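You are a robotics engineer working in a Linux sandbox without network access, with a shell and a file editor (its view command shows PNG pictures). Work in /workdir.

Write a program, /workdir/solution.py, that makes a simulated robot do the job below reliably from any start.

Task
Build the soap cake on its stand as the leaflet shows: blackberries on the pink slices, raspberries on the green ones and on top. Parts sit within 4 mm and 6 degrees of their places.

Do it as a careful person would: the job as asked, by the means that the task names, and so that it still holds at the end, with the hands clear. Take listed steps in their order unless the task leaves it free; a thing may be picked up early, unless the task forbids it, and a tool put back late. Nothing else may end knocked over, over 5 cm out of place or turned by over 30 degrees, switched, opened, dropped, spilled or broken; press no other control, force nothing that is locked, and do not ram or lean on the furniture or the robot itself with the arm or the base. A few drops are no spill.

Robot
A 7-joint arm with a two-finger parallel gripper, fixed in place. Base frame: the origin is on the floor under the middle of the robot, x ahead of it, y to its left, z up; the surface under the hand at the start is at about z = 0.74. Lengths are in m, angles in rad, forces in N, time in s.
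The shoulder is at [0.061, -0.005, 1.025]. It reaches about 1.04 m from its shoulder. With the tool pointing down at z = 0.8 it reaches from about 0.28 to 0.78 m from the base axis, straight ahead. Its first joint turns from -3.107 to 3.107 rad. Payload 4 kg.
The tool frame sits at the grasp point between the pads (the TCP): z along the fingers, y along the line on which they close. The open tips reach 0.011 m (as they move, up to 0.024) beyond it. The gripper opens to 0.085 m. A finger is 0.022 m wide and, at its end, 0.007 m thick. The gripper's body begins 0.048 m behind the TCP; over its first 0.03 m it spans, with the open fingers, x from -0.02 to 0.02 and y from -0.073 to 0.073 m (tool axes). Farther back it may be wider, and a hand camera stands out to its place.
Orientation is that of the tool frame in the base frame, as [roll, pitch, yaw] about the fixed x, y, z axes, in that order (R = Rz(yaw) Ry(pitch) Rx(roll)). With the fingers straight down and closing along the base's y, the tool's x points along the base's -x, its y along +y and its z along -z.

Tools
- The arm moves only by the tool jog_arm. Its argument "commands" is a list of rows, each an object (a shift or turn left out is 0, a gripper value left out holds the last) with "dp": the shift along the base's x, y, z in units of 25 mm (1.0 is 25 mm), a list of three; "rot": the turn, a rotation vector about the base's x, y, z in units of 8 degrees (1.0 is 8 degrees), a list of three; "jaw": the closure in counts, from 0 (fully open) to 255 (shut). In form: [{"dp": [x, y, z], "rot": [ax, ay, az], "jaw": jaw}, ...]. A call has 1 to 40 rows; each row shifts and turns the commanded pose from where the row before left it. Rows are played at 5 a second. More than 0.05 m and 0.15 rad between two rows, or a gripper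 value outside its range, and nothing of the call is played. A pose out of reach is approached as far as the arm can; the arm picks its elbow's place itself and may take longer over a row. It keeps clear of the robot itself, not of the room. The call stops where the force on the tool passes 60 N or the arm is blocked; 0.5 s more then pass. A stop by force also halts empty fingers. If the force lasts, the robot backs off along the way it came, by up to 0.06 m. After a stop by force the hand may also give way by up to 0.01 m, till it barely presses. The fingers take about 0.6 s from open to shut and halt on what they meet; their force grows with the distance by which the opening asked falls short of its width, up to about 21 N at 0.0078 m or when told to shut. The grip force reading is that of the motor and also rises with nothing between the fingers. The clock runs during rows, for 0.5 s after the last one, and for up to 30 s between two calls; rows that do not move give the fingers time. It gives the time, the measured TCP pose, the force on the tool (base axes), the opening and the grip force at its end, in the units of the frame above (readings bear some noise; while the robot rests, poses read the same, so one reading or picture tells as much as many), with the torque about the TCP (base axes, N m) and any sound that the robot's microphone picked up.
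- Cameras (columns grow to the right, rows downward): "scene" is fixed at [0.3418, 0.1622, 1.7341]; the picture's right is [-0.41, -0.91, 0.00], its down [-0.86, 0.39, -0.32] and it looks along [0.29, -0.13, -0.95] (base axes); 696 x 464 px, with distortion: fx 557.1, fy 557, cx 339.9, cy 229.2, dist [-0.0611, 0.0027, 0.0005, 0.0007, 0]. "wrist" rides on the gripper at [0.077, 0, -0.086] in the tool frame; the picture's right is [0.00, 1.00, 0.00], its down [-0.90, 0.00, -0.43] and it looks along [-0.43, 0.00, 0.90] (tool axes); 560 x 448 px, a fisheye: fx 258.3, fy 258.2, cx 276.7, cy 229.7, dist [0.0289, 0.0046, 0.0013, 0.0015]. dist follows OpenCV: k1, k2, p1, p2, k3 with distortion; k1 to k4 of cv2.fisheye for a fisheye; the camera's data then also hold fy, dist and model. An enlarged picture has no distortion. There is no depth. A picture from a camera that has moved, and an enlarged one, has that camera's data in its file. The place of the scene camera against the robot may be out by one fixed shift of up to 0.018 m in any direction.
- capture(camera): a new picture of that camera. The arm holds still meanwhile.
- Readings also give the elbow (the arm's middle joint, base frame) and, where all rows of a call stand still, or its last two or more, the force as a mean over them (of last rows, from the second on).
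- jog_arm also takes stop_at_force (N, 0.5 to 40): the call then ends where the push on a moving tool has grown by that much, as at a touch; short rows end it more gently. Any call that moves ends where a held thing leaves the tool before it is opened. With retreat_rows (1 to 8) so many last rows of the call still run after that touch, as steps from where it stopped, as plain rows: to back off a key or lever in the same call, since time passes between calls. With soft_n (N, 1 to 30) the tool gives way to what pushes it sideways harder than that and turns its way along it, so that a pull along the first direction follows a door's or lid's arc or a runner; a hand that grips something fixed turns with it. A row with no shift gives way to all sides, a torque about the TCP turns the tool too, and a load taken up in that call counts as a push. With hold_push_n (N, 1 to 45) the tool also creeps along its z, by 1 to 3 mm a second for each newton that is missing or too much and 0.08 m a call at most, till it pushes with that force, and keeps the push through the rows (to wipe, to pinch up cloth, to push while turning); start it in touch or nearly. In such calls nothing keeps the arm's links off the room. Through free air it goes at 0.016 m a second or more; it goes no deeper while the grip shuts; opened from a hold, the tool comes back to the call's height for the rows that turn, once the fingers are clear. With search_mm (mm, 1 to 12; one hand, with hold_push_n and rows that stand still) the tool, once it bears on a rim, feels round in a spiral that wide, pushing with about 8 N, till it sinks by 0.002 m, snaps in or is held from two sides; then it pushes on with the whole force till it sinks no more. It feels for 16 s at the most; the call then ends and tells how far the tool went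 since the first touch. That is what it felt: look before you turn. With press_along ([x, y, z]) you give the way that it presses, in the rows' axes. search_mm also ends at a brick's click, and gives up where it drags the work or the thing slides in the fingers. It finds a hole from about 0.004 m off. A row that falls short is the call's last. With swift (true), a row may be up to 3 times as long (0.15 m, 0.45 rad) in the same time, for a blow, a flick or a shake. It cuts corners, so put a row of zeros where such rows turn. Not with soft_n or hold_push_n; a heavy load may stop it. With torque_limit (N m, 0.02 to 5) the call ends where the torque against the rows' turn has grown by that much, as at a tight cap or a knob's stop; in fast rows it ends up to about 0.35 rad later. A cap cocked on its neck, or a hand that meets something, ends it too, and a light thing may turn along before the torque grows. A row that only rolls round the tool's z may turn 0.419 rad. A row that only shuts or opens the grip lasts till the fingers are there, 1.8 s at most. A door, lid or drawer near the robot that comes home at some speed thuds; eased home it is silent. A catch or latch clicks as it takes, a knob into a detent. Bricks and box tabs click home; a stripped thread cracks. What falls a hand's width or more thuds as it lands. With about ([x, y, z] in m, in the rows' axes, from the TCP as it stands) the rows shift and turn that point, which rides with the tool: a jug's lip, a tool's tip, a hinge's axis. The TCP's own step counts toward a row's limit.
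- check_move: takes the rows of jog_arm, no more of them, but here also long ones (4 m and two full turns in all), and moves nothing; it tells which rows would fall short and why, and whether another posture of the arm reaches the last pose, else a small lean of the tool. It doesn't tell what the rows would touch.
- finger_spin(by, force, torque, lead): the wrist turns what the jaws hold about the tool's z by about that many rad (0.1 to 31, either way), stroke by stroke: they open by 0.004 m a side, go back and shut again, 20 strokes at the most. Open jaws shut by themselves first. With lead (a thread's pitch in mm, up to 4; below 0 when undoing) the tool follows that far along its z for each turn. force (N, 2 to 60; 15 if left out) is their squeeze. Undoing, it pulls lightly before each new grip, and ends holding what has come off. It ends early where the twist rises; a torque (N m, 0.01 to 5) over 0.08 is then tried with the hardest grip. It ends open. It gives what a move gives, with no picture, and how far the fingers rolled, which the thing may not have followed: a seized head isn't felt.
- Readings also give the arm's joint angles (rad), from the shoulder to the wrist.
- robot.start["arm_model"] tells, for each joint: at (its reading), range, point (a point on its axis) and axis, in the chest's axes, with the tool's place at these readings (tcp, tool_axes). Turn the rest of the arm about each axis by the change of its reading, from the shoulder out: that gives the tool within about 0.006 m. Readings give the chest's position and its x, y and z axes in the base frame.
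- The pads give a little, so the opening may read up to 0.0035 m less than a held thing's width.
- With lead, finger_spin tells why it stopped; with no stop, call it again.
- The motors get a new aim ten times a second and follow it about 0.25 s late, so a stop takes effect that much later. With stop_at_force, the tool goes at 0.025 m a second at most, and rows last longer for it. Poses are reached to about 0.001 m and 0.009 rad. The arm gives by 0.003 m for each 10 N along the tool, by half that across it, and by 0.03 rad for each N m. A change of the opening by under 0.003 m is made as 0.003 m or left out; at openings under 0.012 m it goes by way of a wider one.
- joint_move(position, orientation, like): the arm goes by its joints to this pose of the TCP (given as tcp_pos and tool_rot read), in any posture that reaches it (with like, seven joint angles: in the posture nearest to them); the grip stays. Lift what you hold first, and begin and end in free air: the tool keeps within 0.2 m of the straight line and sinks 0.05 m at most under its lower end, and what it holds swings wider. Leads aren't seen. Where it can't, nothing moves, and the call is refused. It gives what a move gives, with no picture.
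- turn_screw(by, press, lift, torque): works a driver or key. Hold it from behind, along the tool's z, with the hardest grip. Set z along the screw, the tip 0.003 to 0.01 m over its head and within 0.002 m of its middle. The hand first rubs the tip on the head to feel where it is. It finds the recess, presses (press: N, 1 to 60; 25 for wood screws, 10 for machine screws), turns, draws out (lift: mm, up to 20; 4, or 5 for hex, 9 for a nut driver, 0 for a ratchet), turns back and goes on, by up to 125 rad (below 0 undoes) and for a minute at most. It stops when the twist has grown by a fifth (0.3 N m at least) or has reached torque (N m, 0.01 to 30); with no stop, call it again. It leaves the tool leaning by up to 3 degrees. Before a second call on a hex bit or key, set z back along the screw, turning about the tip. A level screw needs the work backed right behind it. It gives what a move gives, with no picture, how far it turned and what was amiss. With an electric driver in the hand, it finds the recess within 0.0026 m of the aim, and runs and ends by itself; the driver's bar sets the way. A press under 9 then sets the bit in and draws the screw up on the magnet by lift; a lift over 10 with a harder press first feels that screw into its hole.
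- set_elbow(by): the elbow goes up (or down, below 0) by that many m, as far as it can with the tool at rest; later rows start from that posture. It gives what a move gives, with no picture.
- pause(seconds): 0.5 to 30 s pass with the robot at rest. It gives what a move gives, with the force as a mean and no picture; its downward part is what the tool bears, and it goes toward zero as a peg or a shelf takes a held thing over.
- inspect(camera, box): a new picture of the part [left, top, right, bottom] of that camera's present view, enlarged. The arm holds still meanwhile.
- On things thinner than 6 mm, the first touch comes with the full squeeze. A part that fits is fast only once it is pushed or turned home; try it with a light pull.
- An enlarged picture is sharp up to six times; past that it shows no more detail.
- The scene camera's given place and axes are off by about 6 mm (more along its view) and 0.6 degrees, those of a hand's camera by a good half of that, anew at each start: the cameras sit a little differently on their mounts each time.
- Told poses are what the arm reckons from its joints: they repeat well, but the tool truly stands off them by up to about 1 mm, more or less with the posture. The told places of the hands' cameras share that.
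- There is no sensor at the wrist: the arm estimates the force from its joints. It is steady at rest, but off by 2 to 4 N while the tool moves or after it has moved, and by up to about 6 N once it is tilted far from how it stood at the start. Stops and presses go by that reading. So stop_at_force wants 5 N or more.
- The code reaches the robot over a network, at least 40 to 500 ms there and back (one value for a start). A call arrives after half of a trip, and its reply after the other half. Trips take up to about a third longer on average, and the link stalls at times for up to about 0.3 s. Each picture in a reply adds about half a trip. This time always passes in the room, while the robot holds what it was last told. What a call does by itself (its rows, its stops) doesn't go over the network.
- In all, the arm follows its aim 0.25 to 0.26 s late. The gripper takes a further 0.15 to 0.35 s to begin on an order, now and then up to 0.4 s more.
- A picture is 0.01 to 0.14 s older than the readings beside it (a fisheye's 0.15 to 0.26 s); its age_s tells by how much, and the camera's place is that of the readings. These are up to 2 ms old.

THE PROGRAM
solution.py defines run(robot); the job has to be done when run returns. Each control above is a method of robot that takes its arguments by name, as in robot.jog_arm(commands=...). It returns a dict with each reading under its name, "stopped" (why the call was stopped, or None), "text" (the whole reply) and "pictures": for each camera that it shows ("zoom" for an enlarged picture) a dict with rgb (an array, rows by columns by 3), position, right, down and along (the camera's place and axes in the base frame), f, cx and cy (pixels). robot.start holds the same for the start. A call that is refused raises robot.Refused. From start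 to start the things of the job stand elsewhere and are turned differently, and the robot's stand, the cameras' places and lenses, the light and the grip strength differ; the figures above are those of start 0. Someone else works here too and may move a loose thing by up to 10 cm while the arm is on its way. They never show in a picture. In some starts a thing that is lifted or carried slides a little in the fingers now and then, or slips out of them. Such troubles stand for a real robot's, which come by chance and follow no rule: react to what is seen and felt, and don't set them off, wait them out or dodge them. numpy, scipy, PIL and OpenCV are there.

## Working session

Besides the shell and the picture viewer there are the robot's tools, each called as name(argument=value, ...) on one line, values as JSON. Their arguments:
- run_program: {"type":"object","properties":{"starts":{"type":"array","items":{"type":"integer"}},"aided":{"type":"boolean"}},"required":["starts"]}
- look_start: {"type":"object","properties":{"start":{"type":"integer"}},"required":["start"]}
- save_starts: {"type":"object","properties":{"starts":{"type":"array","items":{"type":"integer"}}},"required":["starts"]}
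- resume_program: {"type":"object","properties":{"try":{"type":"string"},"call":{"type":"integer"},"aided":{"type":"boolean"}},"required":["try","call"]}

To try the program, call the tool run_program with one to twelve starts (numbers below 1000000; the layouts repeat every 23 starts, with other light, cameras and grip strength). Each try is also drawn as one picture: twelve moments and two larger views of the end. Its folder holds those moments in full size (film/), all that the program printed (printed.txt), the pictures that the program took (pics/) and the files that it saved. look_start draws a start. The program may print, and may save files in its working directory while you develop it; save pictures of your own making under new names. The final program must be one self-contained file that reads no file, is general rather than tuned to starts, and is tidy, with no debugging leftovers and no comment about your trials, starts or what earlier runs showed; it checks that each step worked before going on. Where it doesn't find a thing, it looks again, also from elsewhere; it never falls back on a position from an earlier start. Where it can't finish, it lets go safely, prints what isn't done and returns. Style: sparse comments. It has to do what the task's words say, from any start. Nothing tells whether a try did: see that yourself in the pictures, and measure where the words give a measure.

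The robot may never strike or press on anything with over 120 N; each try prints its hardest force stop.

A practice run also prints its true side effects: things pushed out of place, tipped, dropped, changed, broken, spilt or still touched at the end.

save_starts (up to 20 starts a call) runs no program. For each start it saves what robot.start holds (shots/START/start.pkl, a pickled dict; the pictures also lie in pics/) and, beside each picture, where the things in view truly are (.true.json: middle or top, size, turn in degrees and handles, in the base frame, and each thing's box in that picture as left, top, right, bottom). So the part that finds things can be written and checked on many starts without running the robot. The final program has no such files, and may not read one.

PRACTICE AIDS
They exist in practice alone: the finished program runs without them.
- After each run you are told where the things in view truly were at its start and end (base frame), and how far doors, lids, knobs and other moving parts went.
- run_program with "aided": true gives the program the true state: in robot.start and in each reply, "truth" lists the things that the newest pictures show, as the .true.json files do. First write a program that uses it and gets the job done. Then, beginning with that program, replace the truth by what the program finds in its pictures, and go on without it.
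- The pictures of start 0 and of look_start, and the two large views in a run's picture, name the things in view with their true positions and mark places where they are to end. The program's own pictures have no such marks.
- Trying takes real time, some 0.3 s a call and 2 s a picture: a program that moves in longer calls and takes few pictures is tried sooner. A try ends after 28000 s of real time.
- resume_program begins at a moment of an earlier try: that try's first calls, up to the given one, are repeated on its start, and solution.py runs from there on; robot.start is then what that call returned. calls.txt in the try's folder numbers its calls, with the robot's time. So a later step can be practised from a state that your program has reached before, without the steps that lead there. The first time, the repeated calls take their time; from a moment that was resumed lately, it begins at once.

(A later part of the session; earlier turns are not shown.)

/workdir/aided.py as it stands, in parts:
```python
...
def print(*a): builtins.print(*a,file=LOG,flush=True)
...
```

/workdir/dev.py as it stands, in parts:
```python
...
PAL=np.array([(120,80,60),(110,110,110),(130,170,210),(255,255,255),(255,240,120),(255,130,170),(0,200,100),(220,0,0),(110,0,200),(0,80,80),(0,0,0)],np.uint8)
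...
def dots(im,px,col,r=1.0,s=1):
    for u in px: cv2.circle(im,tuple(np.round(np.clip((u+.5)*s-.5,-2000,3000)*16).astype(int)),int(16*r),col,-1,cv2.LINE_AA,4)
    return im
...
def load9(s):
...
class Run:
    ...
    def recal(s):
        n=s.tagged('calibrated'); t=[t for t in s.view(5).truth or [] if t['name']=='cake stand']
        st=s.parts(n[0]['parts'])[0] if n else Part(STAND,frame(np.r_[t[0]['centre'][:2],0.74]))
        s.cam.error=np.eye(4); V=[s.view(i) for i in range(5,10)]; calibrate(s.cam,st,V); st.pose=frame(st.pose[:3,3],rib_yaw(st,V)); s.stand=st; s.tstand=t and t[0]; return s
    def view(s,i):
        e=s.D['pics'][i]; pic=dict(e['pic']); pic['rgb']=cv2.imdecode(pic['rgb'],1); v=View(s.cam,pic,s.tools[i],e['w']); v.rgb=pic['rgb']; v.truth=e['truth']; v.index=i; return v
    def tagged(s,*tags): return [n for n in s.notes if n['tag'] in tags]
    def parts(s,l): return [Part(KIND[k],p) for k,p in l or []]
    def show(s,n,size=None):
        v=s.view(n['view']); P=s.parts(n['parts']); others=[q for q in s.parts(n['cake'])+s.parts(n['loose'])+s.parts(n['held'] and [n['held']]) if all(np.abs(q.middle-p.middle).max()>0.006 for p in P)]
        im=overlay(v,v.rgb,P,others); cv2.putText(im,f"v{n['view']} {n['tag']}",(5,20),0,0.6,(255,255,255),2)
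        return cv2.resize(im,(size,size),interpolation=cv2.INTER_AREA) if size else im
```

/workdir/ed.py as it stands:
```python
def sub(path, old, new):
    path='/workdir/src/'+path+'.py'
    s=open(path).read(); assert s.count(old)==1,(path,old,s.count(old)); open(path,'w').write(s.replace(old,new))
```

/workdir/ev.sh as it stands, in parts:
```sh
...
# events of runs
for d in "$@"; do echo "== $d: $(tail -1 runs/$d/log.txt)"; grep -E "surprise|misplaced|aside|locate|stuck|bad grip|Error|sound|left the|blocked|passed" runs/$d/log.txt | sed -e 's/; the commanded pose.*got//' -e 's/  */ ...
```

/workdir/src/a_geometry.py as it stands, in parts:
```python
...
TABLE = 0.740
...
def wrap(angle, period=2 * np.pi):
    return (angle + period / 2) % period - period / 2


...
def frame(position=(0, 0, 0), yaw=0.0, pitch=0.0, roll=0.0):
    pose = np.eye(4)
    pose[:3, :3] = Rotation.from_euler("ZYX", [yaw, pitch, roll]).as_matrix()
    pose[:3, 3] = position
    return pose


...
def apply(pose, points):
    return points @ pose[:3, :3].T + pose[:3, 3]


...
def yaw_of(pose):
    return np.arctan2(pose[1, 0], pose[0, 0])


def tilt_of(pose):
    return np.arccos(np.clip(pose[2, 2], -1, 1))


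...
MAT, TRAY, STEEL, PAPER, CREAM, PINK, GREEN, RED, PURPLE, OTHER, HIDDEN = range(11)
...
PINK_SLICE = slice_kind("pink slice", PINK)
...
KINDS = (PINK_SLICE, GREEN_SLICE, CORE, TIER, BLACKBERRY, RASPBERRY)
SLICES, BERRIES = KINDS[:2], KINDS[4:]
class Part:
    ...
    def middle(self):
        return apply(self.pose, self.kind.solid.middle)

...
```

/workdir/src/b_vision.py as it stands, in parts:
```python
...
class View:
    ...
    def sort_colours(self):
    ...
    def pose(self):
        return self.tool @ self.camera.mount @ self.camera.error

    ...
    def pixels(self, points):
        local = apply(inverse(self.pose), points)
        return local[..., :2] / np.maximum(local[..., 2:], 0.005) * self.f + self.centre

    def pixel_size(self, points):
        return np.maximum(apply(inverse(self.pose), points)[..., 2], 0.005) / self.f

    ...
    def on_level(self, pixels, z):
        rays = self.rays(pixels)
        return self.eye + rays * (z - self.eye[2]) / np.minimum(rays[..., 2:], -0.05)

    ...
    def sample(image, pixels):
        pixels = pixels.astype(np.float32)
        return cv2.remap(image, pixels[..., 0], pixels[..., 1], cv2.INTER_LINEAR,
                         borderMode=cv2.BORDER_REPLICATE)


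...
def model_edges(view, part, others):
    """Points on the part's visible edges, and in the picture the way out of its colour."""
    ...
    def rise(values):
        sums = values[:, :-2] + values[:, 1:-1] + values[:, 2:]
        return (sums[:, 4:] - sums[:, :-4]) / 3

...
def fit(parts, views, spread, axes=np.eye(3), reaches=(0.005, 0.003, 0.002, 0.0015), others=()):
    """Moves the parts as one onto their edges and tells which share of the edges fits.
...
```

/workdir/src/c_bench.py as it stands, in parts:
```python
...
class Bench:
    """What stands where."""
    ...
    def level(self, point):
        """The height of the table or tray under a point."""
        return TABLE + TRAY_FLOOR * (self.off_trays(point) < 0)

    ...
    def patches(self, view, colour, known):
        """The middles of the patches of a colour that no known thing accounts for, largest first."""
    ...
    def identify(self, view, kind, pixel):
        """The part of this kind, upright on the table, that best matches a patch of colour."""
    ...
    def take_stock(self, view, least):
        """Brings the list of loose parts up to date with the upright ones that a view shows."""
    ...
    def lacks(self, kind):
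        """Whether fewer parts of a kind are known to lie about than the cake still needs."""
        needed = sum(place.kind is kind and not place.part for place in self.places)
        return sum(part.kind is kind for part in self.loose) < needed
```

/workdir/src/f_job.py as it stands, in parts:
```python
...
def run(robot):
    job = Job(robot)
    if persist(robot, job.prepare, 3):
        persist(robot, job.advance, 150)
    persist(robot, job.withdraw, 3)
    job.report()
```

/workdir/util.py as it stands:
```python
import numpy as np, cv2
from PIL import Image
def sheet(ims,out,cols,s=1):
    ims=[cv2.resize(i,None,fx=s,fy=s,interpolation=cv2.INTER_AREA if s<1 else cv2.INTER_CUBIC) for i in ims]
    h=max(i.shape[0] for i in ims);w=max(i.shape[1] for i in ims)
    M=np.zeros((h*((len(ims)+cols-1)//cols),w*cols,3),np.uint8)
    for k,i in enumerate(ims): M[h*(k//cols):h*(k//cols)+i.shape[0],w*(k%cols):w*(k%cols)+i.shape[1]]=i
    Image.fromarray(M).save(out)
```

View /workdir/tmp/m.png

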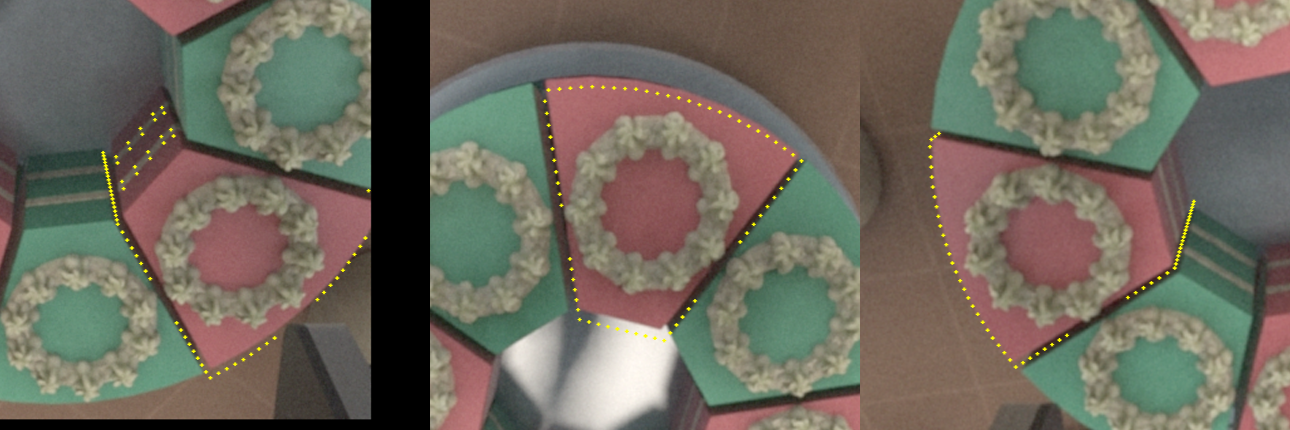

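```bash
cd /workdir && python - <<'EOF'
from ed import sub
sub('b_vision','''    covered = view.sample(view.hidden, line)
''','''    elif part.kind in SLICES:
        strength -= K[0] * np.clip(rise(view.sample(view.light, line)), -K[1], K[2])
    covered = view.sample(view.hidden, line)
''')
sub('b_vision','''def robust_weights''','''K = [0, 1, 0]


def robust_weights''')
EOF
cat > t26.py <<'EOF'
from dev import *
import dev, multiprocessing as mp
VAR=[[0,1,0],[0.3,2,0],[0.6,2,0],[1,2,0],[0.3,2,2],[0.6,2,0.3]]
def work(run):
    R=Run(run); out=[]; cache={}
    def V(i):
        if i not in cache: cache[i]=R.view(i)
        return cache[i]
    seen=set()
    for n in R.tagged('measure','sight'):
        p=R.parts(n['parts'])[0]
        if p.kind not in SLICES: continue
        k=n['values'].get('n',1); views=[V(n['view']+j) for j in range(k)]
        if run=='020_start5' and 80<n['view']<150: continue
        T=[t for v in views for t in v.truth or [] if 'slice' in t['name']]
        if not T: continue
        t=min(T,key=lambda t:np.linalg.norm(np.array(t['centre'])-p.middle))
        if np.linalg.norm(np.array(t['centre'])-p.middle)>0.008: continue
        allp=R.parts(n['cake'])+R.parts(n['loose']); me=min(allp,key=lambda q:np.linalg.norm(q.middle-p.middle)); others=[q for q in allp if q is not me]
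        errs=[]
        for var in VAR:
            dev.K[:]=var; q=Part(p.kind,me.pose)
            if n['tag']=='measure': e=fit([q],views,np.array([0.003,0.003,0.002,0.02,0.02,0.03]),others=others)
            else: e=fit([q],views,np.array([0.003,0.003,0,0,0,0.1]),others=others)
            d=(apply(q.pose,np.array([0,0,0.027]))-t['centre'])@q.pose[:3,:3]*1000
            errs.append([*d,wrap(np.degrees(yaw_of(q.pose))-t['yaw'],360),np.degrees(tilt_of(q.pose)),e])
        out.append((n['tag']+str(k),errs))
    return out
if __name__=='__main__':
    runs=[f'012_start{s}' for s in (1,2,3,4)]+[f'020_start{s}' for s in (3,5,6,7,8,9)]
    res=sum(mp.Pool(8).map(work,runs),[]); np.set_printoptions(precision=2)
    for tag in ('measure3','measure1','sight1'):
        E=np.array([e for t,e in res if t==tag]); print(tag,len(E))
        for j,var in enumerate(VAR): print(' ',var,'mean',E[:,j].mean(0),'sd',E[:,j,:4].std(0),'max',abs(E[:,j,:5]).max(0))
EOF
nproc; OMP_NUM_THREADS=1 python t26.py
```

```text
2
measure3 663
  [0, 1, 0] mean [-0.68 -0.06  1.47 -0.06  0.98  0.95] sd [0.53 0.63 0.55 0.48] max [2.41 2.   4.06 1.91 2.76]
  [0.3, 2, 0] mean [-0.52 -0.09  1.09 -0.07  0.9   0.97] sd [0.52 0.6  0.46 0.44] max [1.82 1.69 2.56 1.2  2.97]
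  [0.6, 2, 0] mean [-0.41 -0.1   0.84 -0.08  0.84  0.97] sd [0.52 0.59 0.43 0.44] max [1.56 1.65 2.27 1.16 2.8 ]
  [1, 2, 0] mean [-0.36 -0.11  0.7  -0.08  0.78  0.97] sd [0.51 0.58 0.41 0.44] max [1.45 1.66 2.05 1.2  2.85]
  [0.3, 2, 2] mean [-0.49 -0.08  1.06 -0.07  0.89  0.96] sd [0.55 0.61 0.48 0.45] max [1.72 1.69 2.58 1.16 2.98]
  [0.6, 2, 0.3] mean [-0.38 -0.1   0.83 -0.08  0.85  0.96] sd [0.53 0.59 0.44 0.45] max [1.56 1.64 2.3  1.18 2.96]
measure1 81
  [0, 1, 0] mean [-0.06 -0.01  0.37 -0.08  0.35  0.95] sd [0.54 0.53 0.27 0.48] max [1.73 1.32 1.01 1.13 0.94]
  [0.3, 2, 0] mean [-0.06 -0.02  0.33 -0.08  0.31  0.97] sd [0.53 0.53 0.27 0.47] max [1.75 1.25 0.95 1.09 0.74]
  [0.6, 2, 0] mean [-0.06 -0.04  0.3  -0.08  0.27  0.99] sd [0.53 0.53 0.26 0.45] max [1.75 1.21 0.85 0.98 0.59]
  [1, 2, 0] mean [-0.05 -0.04  0.28 -0.09  0.27  0.99] sd [0.53 0.53 0.25 0.45] max [1.76 1.18 0.77 0.97 0.6 ]
  [0.3, 2, 2] mean [-0.04 -0.02  0.32 -0.08  0.35  0.98] sd [0.54 0.53 0.32 0.48] max [1.75 1.26 1.2  1.24 1.86]
  [0.6, 2, 0.3] mean [-0.05 -0.05  0.32 -0.1   0.29  0.98] sd [0.54 0.52 0.29 0.45] max [1.76 1.22 0.85 0.95 0.64]
sight1 267
  [0, 1, 0] mean [-0.06 -0.    0.06 -1.06  0.05  0.96] sd [ 0.84  0.65  0.44 16.51] max [  7.62   3.74   4.15 135.24   1.9 ]
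  [0.3, 2, 0] mean [-0.07 -0.    0.06 -1.07  0.05  0.98] sd [ 0.87  0.65  0.44 16.5 ] max [  7.98   3.78   4.15 135.21   1.9 ]
  [0.6, 2, 0] mean [-0.07 -0.01  0.06 -1.06  0.05  0.99] sd [ 0.86  0.65  0.44 16.53] max [  7.75   3.61   4.15 135.59   1.9 ]
  [1, 2, 0] mean [-0.07 -0.01  0.06 -1.05  0.05  0.99] sd [ 0.85  0.65  0.44 16.58] max [  7.49   3.61   4.15 137.06   1.9 ]
  [0.3, 2, 2] mean [-0.07 -0.01  0.06 -1.07  0.05  0.99] sd [ 0.86  0.65  0.44 16.48] max [  7.83   3.76   4.15 135.22   1.9 ]
  [0.6, 2, 0.3] mean [-0.07 -0.01  0.06 -1.06  0.05  0.99] sd [ 0.85  0.65  0.44 16.55] max [  7.72   3.58   4.15 136.14   1.9 ]
```

```bash
cd /workdir && python - <<'EOF'
from ed import sub
sub('b_vision','''    elif part.kind in SLICES:
        strength -= K[0] * np.clip(rise(view.sample(view.light, line)), -K[1], K[2])
''','''    elif part.kind in SLICES:   # the dark gap to the next slice has much the same hue
        strength += 0.9 * np.maximum(-rise(view.sample(view.light, line)), 0)
''')
sub('b_vision','''K = [0, 1, 0]


''','')
EOF
awk '{c=substr($1,2)+0} c>=62 && c<=170' runs/020_start5/log.txt | sed -e 's/  */ /g' -e 's/; the commanded pose.*got//' -e 's/the force on the tool changed by as much as was asked//' | grep -v -E "measure.*used=0\.[0-3]|cake v| put | held " | cut -c1-150;  python - <<'EOF'
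from dev import *
R=Run('020_start5'); last={}
for i in range(10,42):
    T=[t for t in R.D['pics'][i]['truth'] or [] if t['name'].startswith('pink') and t['centre'][1]<0]
    k=[(t['centre'],t['yaw'],t['tilt']) for t in T]
    if k!=last: print(i,k)
    last=k
EOF
```

```text
c67 sight v20 pink slice [621.3, -185.7, 771.0] share=0.88 edges=0.42
c69 sight v21 pink slice [621.7, -188.1, 771.0] share=0.77 edges=0.54
c71 sight v22 pink slice [621.4, -186.8, 771.0] share=0.82 edges=0.58
c73 bad grip opening=0.0587
c80 search v23 green slice [527.8, -80.9, 771.0] kind=pink slice lacks=True
c97 locate v24 pink slice [620.3, -178.3, 771.6] match=0.94 tilt=0.44 n=3
c103 sight v27 pink slice [620.6, -178.5, 771.3] share=0.98 edges=1.00
c105 sight v28 pink slice [620.6, -178.5, 771.3] share=0.96 edges=0.97
c107 sight v29 pink slice [620.5, -178.7, 771.3] share=0.95 edges=0.96
c108 gripped opening=0.0525 slack=[-0.5 0.0 0.6] lean=0
c117 STOP jog_arm stopped in row 5:  [0.6284, 0.1547, 0.8403] [0.6, 0.5, -0.9] []
c133 sight v33 pink slice [521.4, -182.2, 771.0] share=0.82 edges=0.23
c133 surprise why=the pink slice is not where it was
c137 search v34 green slice [527.8, -80.9, 771.0] kind=pink slice lacks=False
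c141 sight v35 pink slice [532.4, -164.2, 771.0] share=0.22 edges=0.02804
c141 surprise why=the pink slice is not where it was
c145 search v36 green slice [527.8, -80.9, 771.0] kind=pink slice lacks=True
c161 locate v37 pink slice [598.7, -146.9, 771.4] match=0.88 tilt=0.49 n=3
c167 sight v40 pink slice [598.7, -146.9, 771.3] share=0.97 edges=0.99
c169 sight v41 pink slice [598.9, -147.2, 771.3] share=0.96 edges=0.99
10 [([0.522, -0.179, 0.771], -92.0, 0), ([0.619, -0.183, 0.771], -92.0, 0)]
23 [([0.522, -0.179, 0.771], -92.0, 0), ([0.62, -0.178, 0.771], -99.0, 0)]
30 [([0.522, -0.179, 0.771], -92.0, 0)]
35 [([0.598, -0.147, 0.771], -82.0, 0)]
```

```bash
cd /workdir && python - <<'EOF'
from dev import *
R=Run('020_start5'); ims=[]
n=R.tagged('sight')[0]
print([(k,(p[:3,3]*1000).round().tolist(),round(np.degrees(yaw_of(p)))) for k,p in n['loose'] if 'slice' in k])
for n in R.tagged('sight'):
    if n['view'] in (20,33): ims.append(R.show(n,400))
for i in (3,4): ims.append(cv2.resize(R.view(i).rgb,(400,400)))
sheet(ims,'tmp/m.png',4)
EOF
```

```text
[('green slice', [528.0, -81.0, 744.0], 88), ('green slice', [625.0, -85.0, 744.0], 87), ('green slice', [562.0, 417.0, 744.0], 88), ('pink slice', [560.0, 319.0, 744.0], -91), ('green slice', [465.0, 320.0, 744.0], -89), ('pink slice', [465.0, 418.0, 744.0], 89), ('pink slice', [621.0, -187.0, 744.0], 144), ('pink slice', [522.0, -182.0, 744.0], 32)]
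```

View /workdir/tmp/m.png

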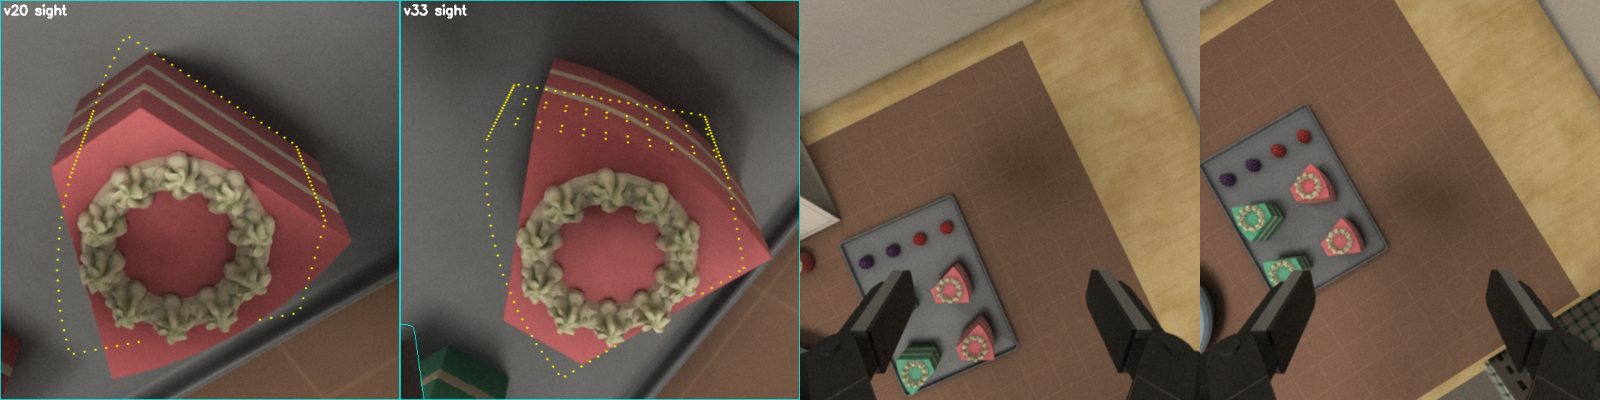

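```bash
cd /workdir && cat > t27.py <<'EOF'
from dev import *
import multiprocessing as mp
def work(run):
    if run.startswith('009'):
        D,cam,V,st,t=load9(int(run[9:])); V=V[:5]; T=D['truth']
        for v in V: v.sort_colours()
    else:
        R=Run(run); V=[R.view(i) for i in range(5)]; st=R.parts(R.tagged('calibrated')[0]['parts'])[0]; T=[t for v in V for t in v.truth]
    B=Bench(st,V); out=''; t0=time.time()
    for v in V: B.take_stock(v,0.6)
    err=[]
    for p in B.loose:
        u=min(T,key=lambda t:np.linalg.norm(np.array(t['centre'])-p.middle)); e=np.array(u['centre'])[:2]-p.pose[:2,3]
        if np.linalg.norm(e)<0.02:
            err.append([np.linalg.norm(e)*1000,0 if p.kind.round else abs(wrap(np.degrees(yaw_of(p.pose))-u['yaw'],360))])
            if err[-1][1]>10: out+=f" wrong {p.kind.name} {p.match:.2f}"
    return f"{run} {len(B.loose)} {[k.name for k in KINDS if B.lacks(k)]} {np.max(err,0)} {np.sort([100*p.match for p in B.loose])[:3].round()} {time.time()-t0:.0f}s {out}"
if __name__=='__main__':
    for r in mp.Pool(2).map(work,sys.argv[1:]): print(r)
EOF
OMP_NUM_THREADS=1 python t27.py 020_start{3,5,6,7,8,9} 018_start{0,5} 019_start2 016_start5; python - <<'EOF'
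from dev import *
R=Run('020_start5'); V=[R.view(i) for i in range(5)]; st=R.parts(R.tagged('calibrated')[0]['parts'])[0]; B=Bench(st,V)
for i in (2,3,4):
  v=V[i]
  for px in B.patches(v,PINK,[]):
    p=B.identify(v,PINK_SLICE,px); print(i,(p.middle*1000).round(),round(np.degrees(yaw_of(p.pose))),round(p.match,2))
sheet([PAL[V[i].colours] for i in (3,4)],'tmp/m.png',2,0.7)
EOF
```

```text
020_start3 18 ['tier'] [2.3 0.8] [88. 92. 93.] 2s 
020_start5 19 [] [2.2 2.5] [80. 84. 85.] 4s 
020_start6 19 [] [2.5 1.6] [86. 87. 89.] 3s 
020_start7 19 [] [3.5 1. ] [86. 86. 86.] 4s 
020_start8 19 [] [4.2 0.6] [86. 87. 89.] 4s 
020_start9 19 [] [2.4 2.1] [86. 87. 89.] 4s 
018_start0 19 [] [2.9 1.9] [86. 88. 88.] 4s 
018_start5 19 [] [2.2 1.5] [85. 85. 85.] 5s 
019_start2 19 [] [2.5 1.4] [88. 89. 89.] 4s 
016_start5 19 [] [1.9 3.1] [84. 87. 88.] 5s 
2 [ 620. -183.  771.] 2 0.45
2 [ 623. -186.  771.] 134 0.52
2 [663. 311. 771.] 180 0.0
2 [ 576. -199.  771.] -165 0.11
2 [767.  41. 767.] 5 0.44
2 [658. 266. 771.] 15 0.0
3 [ 523. -180.  771.] -95 0.8
3 [ 621. -188.  771.] 143 0.65
3 [770.  47. 767.] 64 0.26
3 [ 515. -173.  771.] -75 0.0
3 [ 620. -183.  771.] -92 0.88
3 [ 501. -200.  771.] 0 0.0
3 [ 523. -180.  771.] -95 0.8
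3 [ 595. -200.  771.] -15 0.0
4 [ 617. -186.  771.] 28 0.63
4 [ 522. -182.  771.] 34 0.72
4 [ 647. -167.  771.] -150 0.0
4 [ 525. -173.  771.] -95 0.5
4 [ 617. -186.  771.] 28 0.61
4 [ 504. -204.  771.] 45 0.0
```

View /workdir/tmp/m.png

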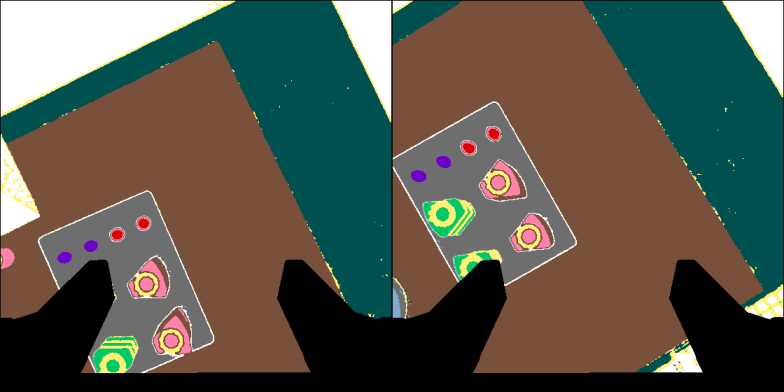

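```bash
cd /workdir && python - <<'EOF'
from ed import sub
sub('c_bench','''    def identify(self, view, kind, pixel):
        """The part of this kind, upright on the table, that best matches a patch of colour."""
        point = view.on_level(pixel, TABLE + kind.solid.middle[2])
        poses = [frame(np.r_[point[:2], self.level(point)], yaw)
                 for yaw in ([0] if kind.round else np.radians(range(0, 360, 15)))]
''','''    def identify(self, view, kind, pixel, yaws):
        """The part of this kind, upright on the table, that best matches a patch of colour."""
        point = view.on_level(pixel, TABLE + kind.solid.middle[2])
        poses = [frame(np.r_[point[:2], self.level(point)], yaw) for yaw in yaws]
''')
sub('c_bench','''                found = [self.identify(view, kind, pixel) for kind in KINDS if kind.colour == colour]
''','''                found = [self.identify(view, kind, pixel, yaws) for kind in KINDS if kind.colour == colour
                         for yaws in ([[0]] if kind.round else np.radians(range(0, 360, 15)).reshape(4, -1))]
''')
EOF
python - <<'EOF'
from dev import *
R=Run('020_start5'); V=[R.view(i) for i in range(5)]; st=R.parts(R.tagged('calibrated')[0]['parts'])[0]; B=Bench(st,V)
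for i in (3,4):
  v=V[i]
  for px in B.patches(v,PINK,[]):
    P=[B.identify(v,PINK_SLICE,px,y) for y in np.radians(range(0, 360, 15)).reshape(4, -1)]; print(i,[(round(np.degrees(yaw_of(p.pose))),round(float(p.match),2)) for p in P])
import collections
S=collections.defaultdict(list); ims=[]
for run in [f'020_start{s}' for s in (3,5,6,7,8,9)]+['019_start2','019_start8']:
    R=Run(run)
    for n in R.tagged('sight'): S[n['parts'][0][0]].append((n['values']['share'],n['values']['edges']))
    for n in R.tagged('held'):
        if 'slid' in n['values']:
            S['held'].append(abs(n['values']['shift'][[0,2]]))
            if n['values']['slid'] and run[:3]=='020':
                V=R.view(n['view']); p=R.parts(n['parts'])[0]; c=V.pixels(p.middle); r=0.028/V.pixel_size(p.middle); a=160/r; M=np.array([[a,0,160-c[0]*a],[0,a,160-c[1]*a]])
                im=cv2.warpAffine(V.rgb,M,(320,320),flags=cv2.INTER_CUBIC); im=(255*(im/255.)**0.7).astype('u1')
                dots(im,V.pixels(model_edges(V,p,[])[0])@M[:,:2].T+M[:,2],(255,255,0),1.2); cv2.putText(im,f"{run} v{n['view']}",(5,20),0,0.6,(255,255,255),2); ims.append(im)
np.set_printoptions(precision=2)
for k,v in S.items(): v=np.array(v); print(k,len(v),np.sort(v[:,0])[:6] if k!='held' else np.sort(v[:,0])[-14:],np.sort(v[:,1])[:8])
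sheet(ims,'tmp/m.png',4)
EOF
```

```text
3 [(43, 0.59), (146, 0.66), (-95, 0.8), (-93, 0.83)]
3 [(43, 0.46), (143, 0.65), (-94, 0.87), (-92, 0.87)]
3 [(64, 0.26), (168, 0.18), (-177, 0.21), (-91, 0.2)]
3 [(0, 0.0), (150, 0.0), (-165, 0.0), (-75, 0.0)]
3 [(75, 0.0), (105, 0.0), (-97, 0.75), (-92, 0.88)]
3 [(0, 0.0), (105, 0.0), (180, 0.0), (-30, 0.0)]
3 [(61, 0.53), (145, 0.65), (-95, 0.8), (-93, 0.83)]
3 [(0, 0.0), (90, 0.0), (-150, 0.0), (-15, 0.0)]
4 [(28, 0.63), (123, 0.48), (-94, 0.82), (-93, 0.87)]
4 [(34, 0.72), (139, 0.52), (-93, 0.86), (-91, 0.91)]
4 [(15, 0.0), (105, 0.0), (-150, 0.0), (-60, 0.0)]
4 [(75, 0.0), (90, 0.0), (-99, 0.54), (-95, 0.5)]
4 [(28, 0.61), (106, 0.52), (-94, 0.82), (-89, 0.81)]
4 [(45, 0.0), (105, 0.0), (-135, 0.0), (-81, 0.59)]
pink slice 107 [0.22 0.77 0.79 0.8  0.8  0.82] [0.03 0.23 0.42 0.54 0.56 0.58 0.58 0.58]
green slice 77 [0.14 0.33 0.79 0.81 0.88 0.89] [0.04 0.22 0.95 0.95 0.95 0.95 0.95 0.95]
core 21 [0.92 0.93 0.96 0.96 0.96 0.96] [0.86 0.88 0.9  0.91 0.91 0.91 0.92 0.92]
tier 24 [0.87 0.88 0.88 0.89 0.89 0.89] [0.86 0.87 0.89 0.89 0.89 0.9  0.9  0.9 ]
blackberry 132 [0.68 0.74 0.77 0.77 0.81 0.82] [0.85 0.88 0.88 0.89 0.9  0.91 0.92 0.92]
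raspberry 135 [0.79 0.8  0.82 0.82 0.82 0.83] [0.85 0.91 0.92 0.93 0.94 0.94 0.95 0.95]
held 94 [3.   3.4  3.42 4.45 4.45 4.94 5.44 5.52 6.7  6.7  7.18 8.61 8.9  8.9 ] [0. 0. 0. 0. 0. 0. 0. 0.]
```

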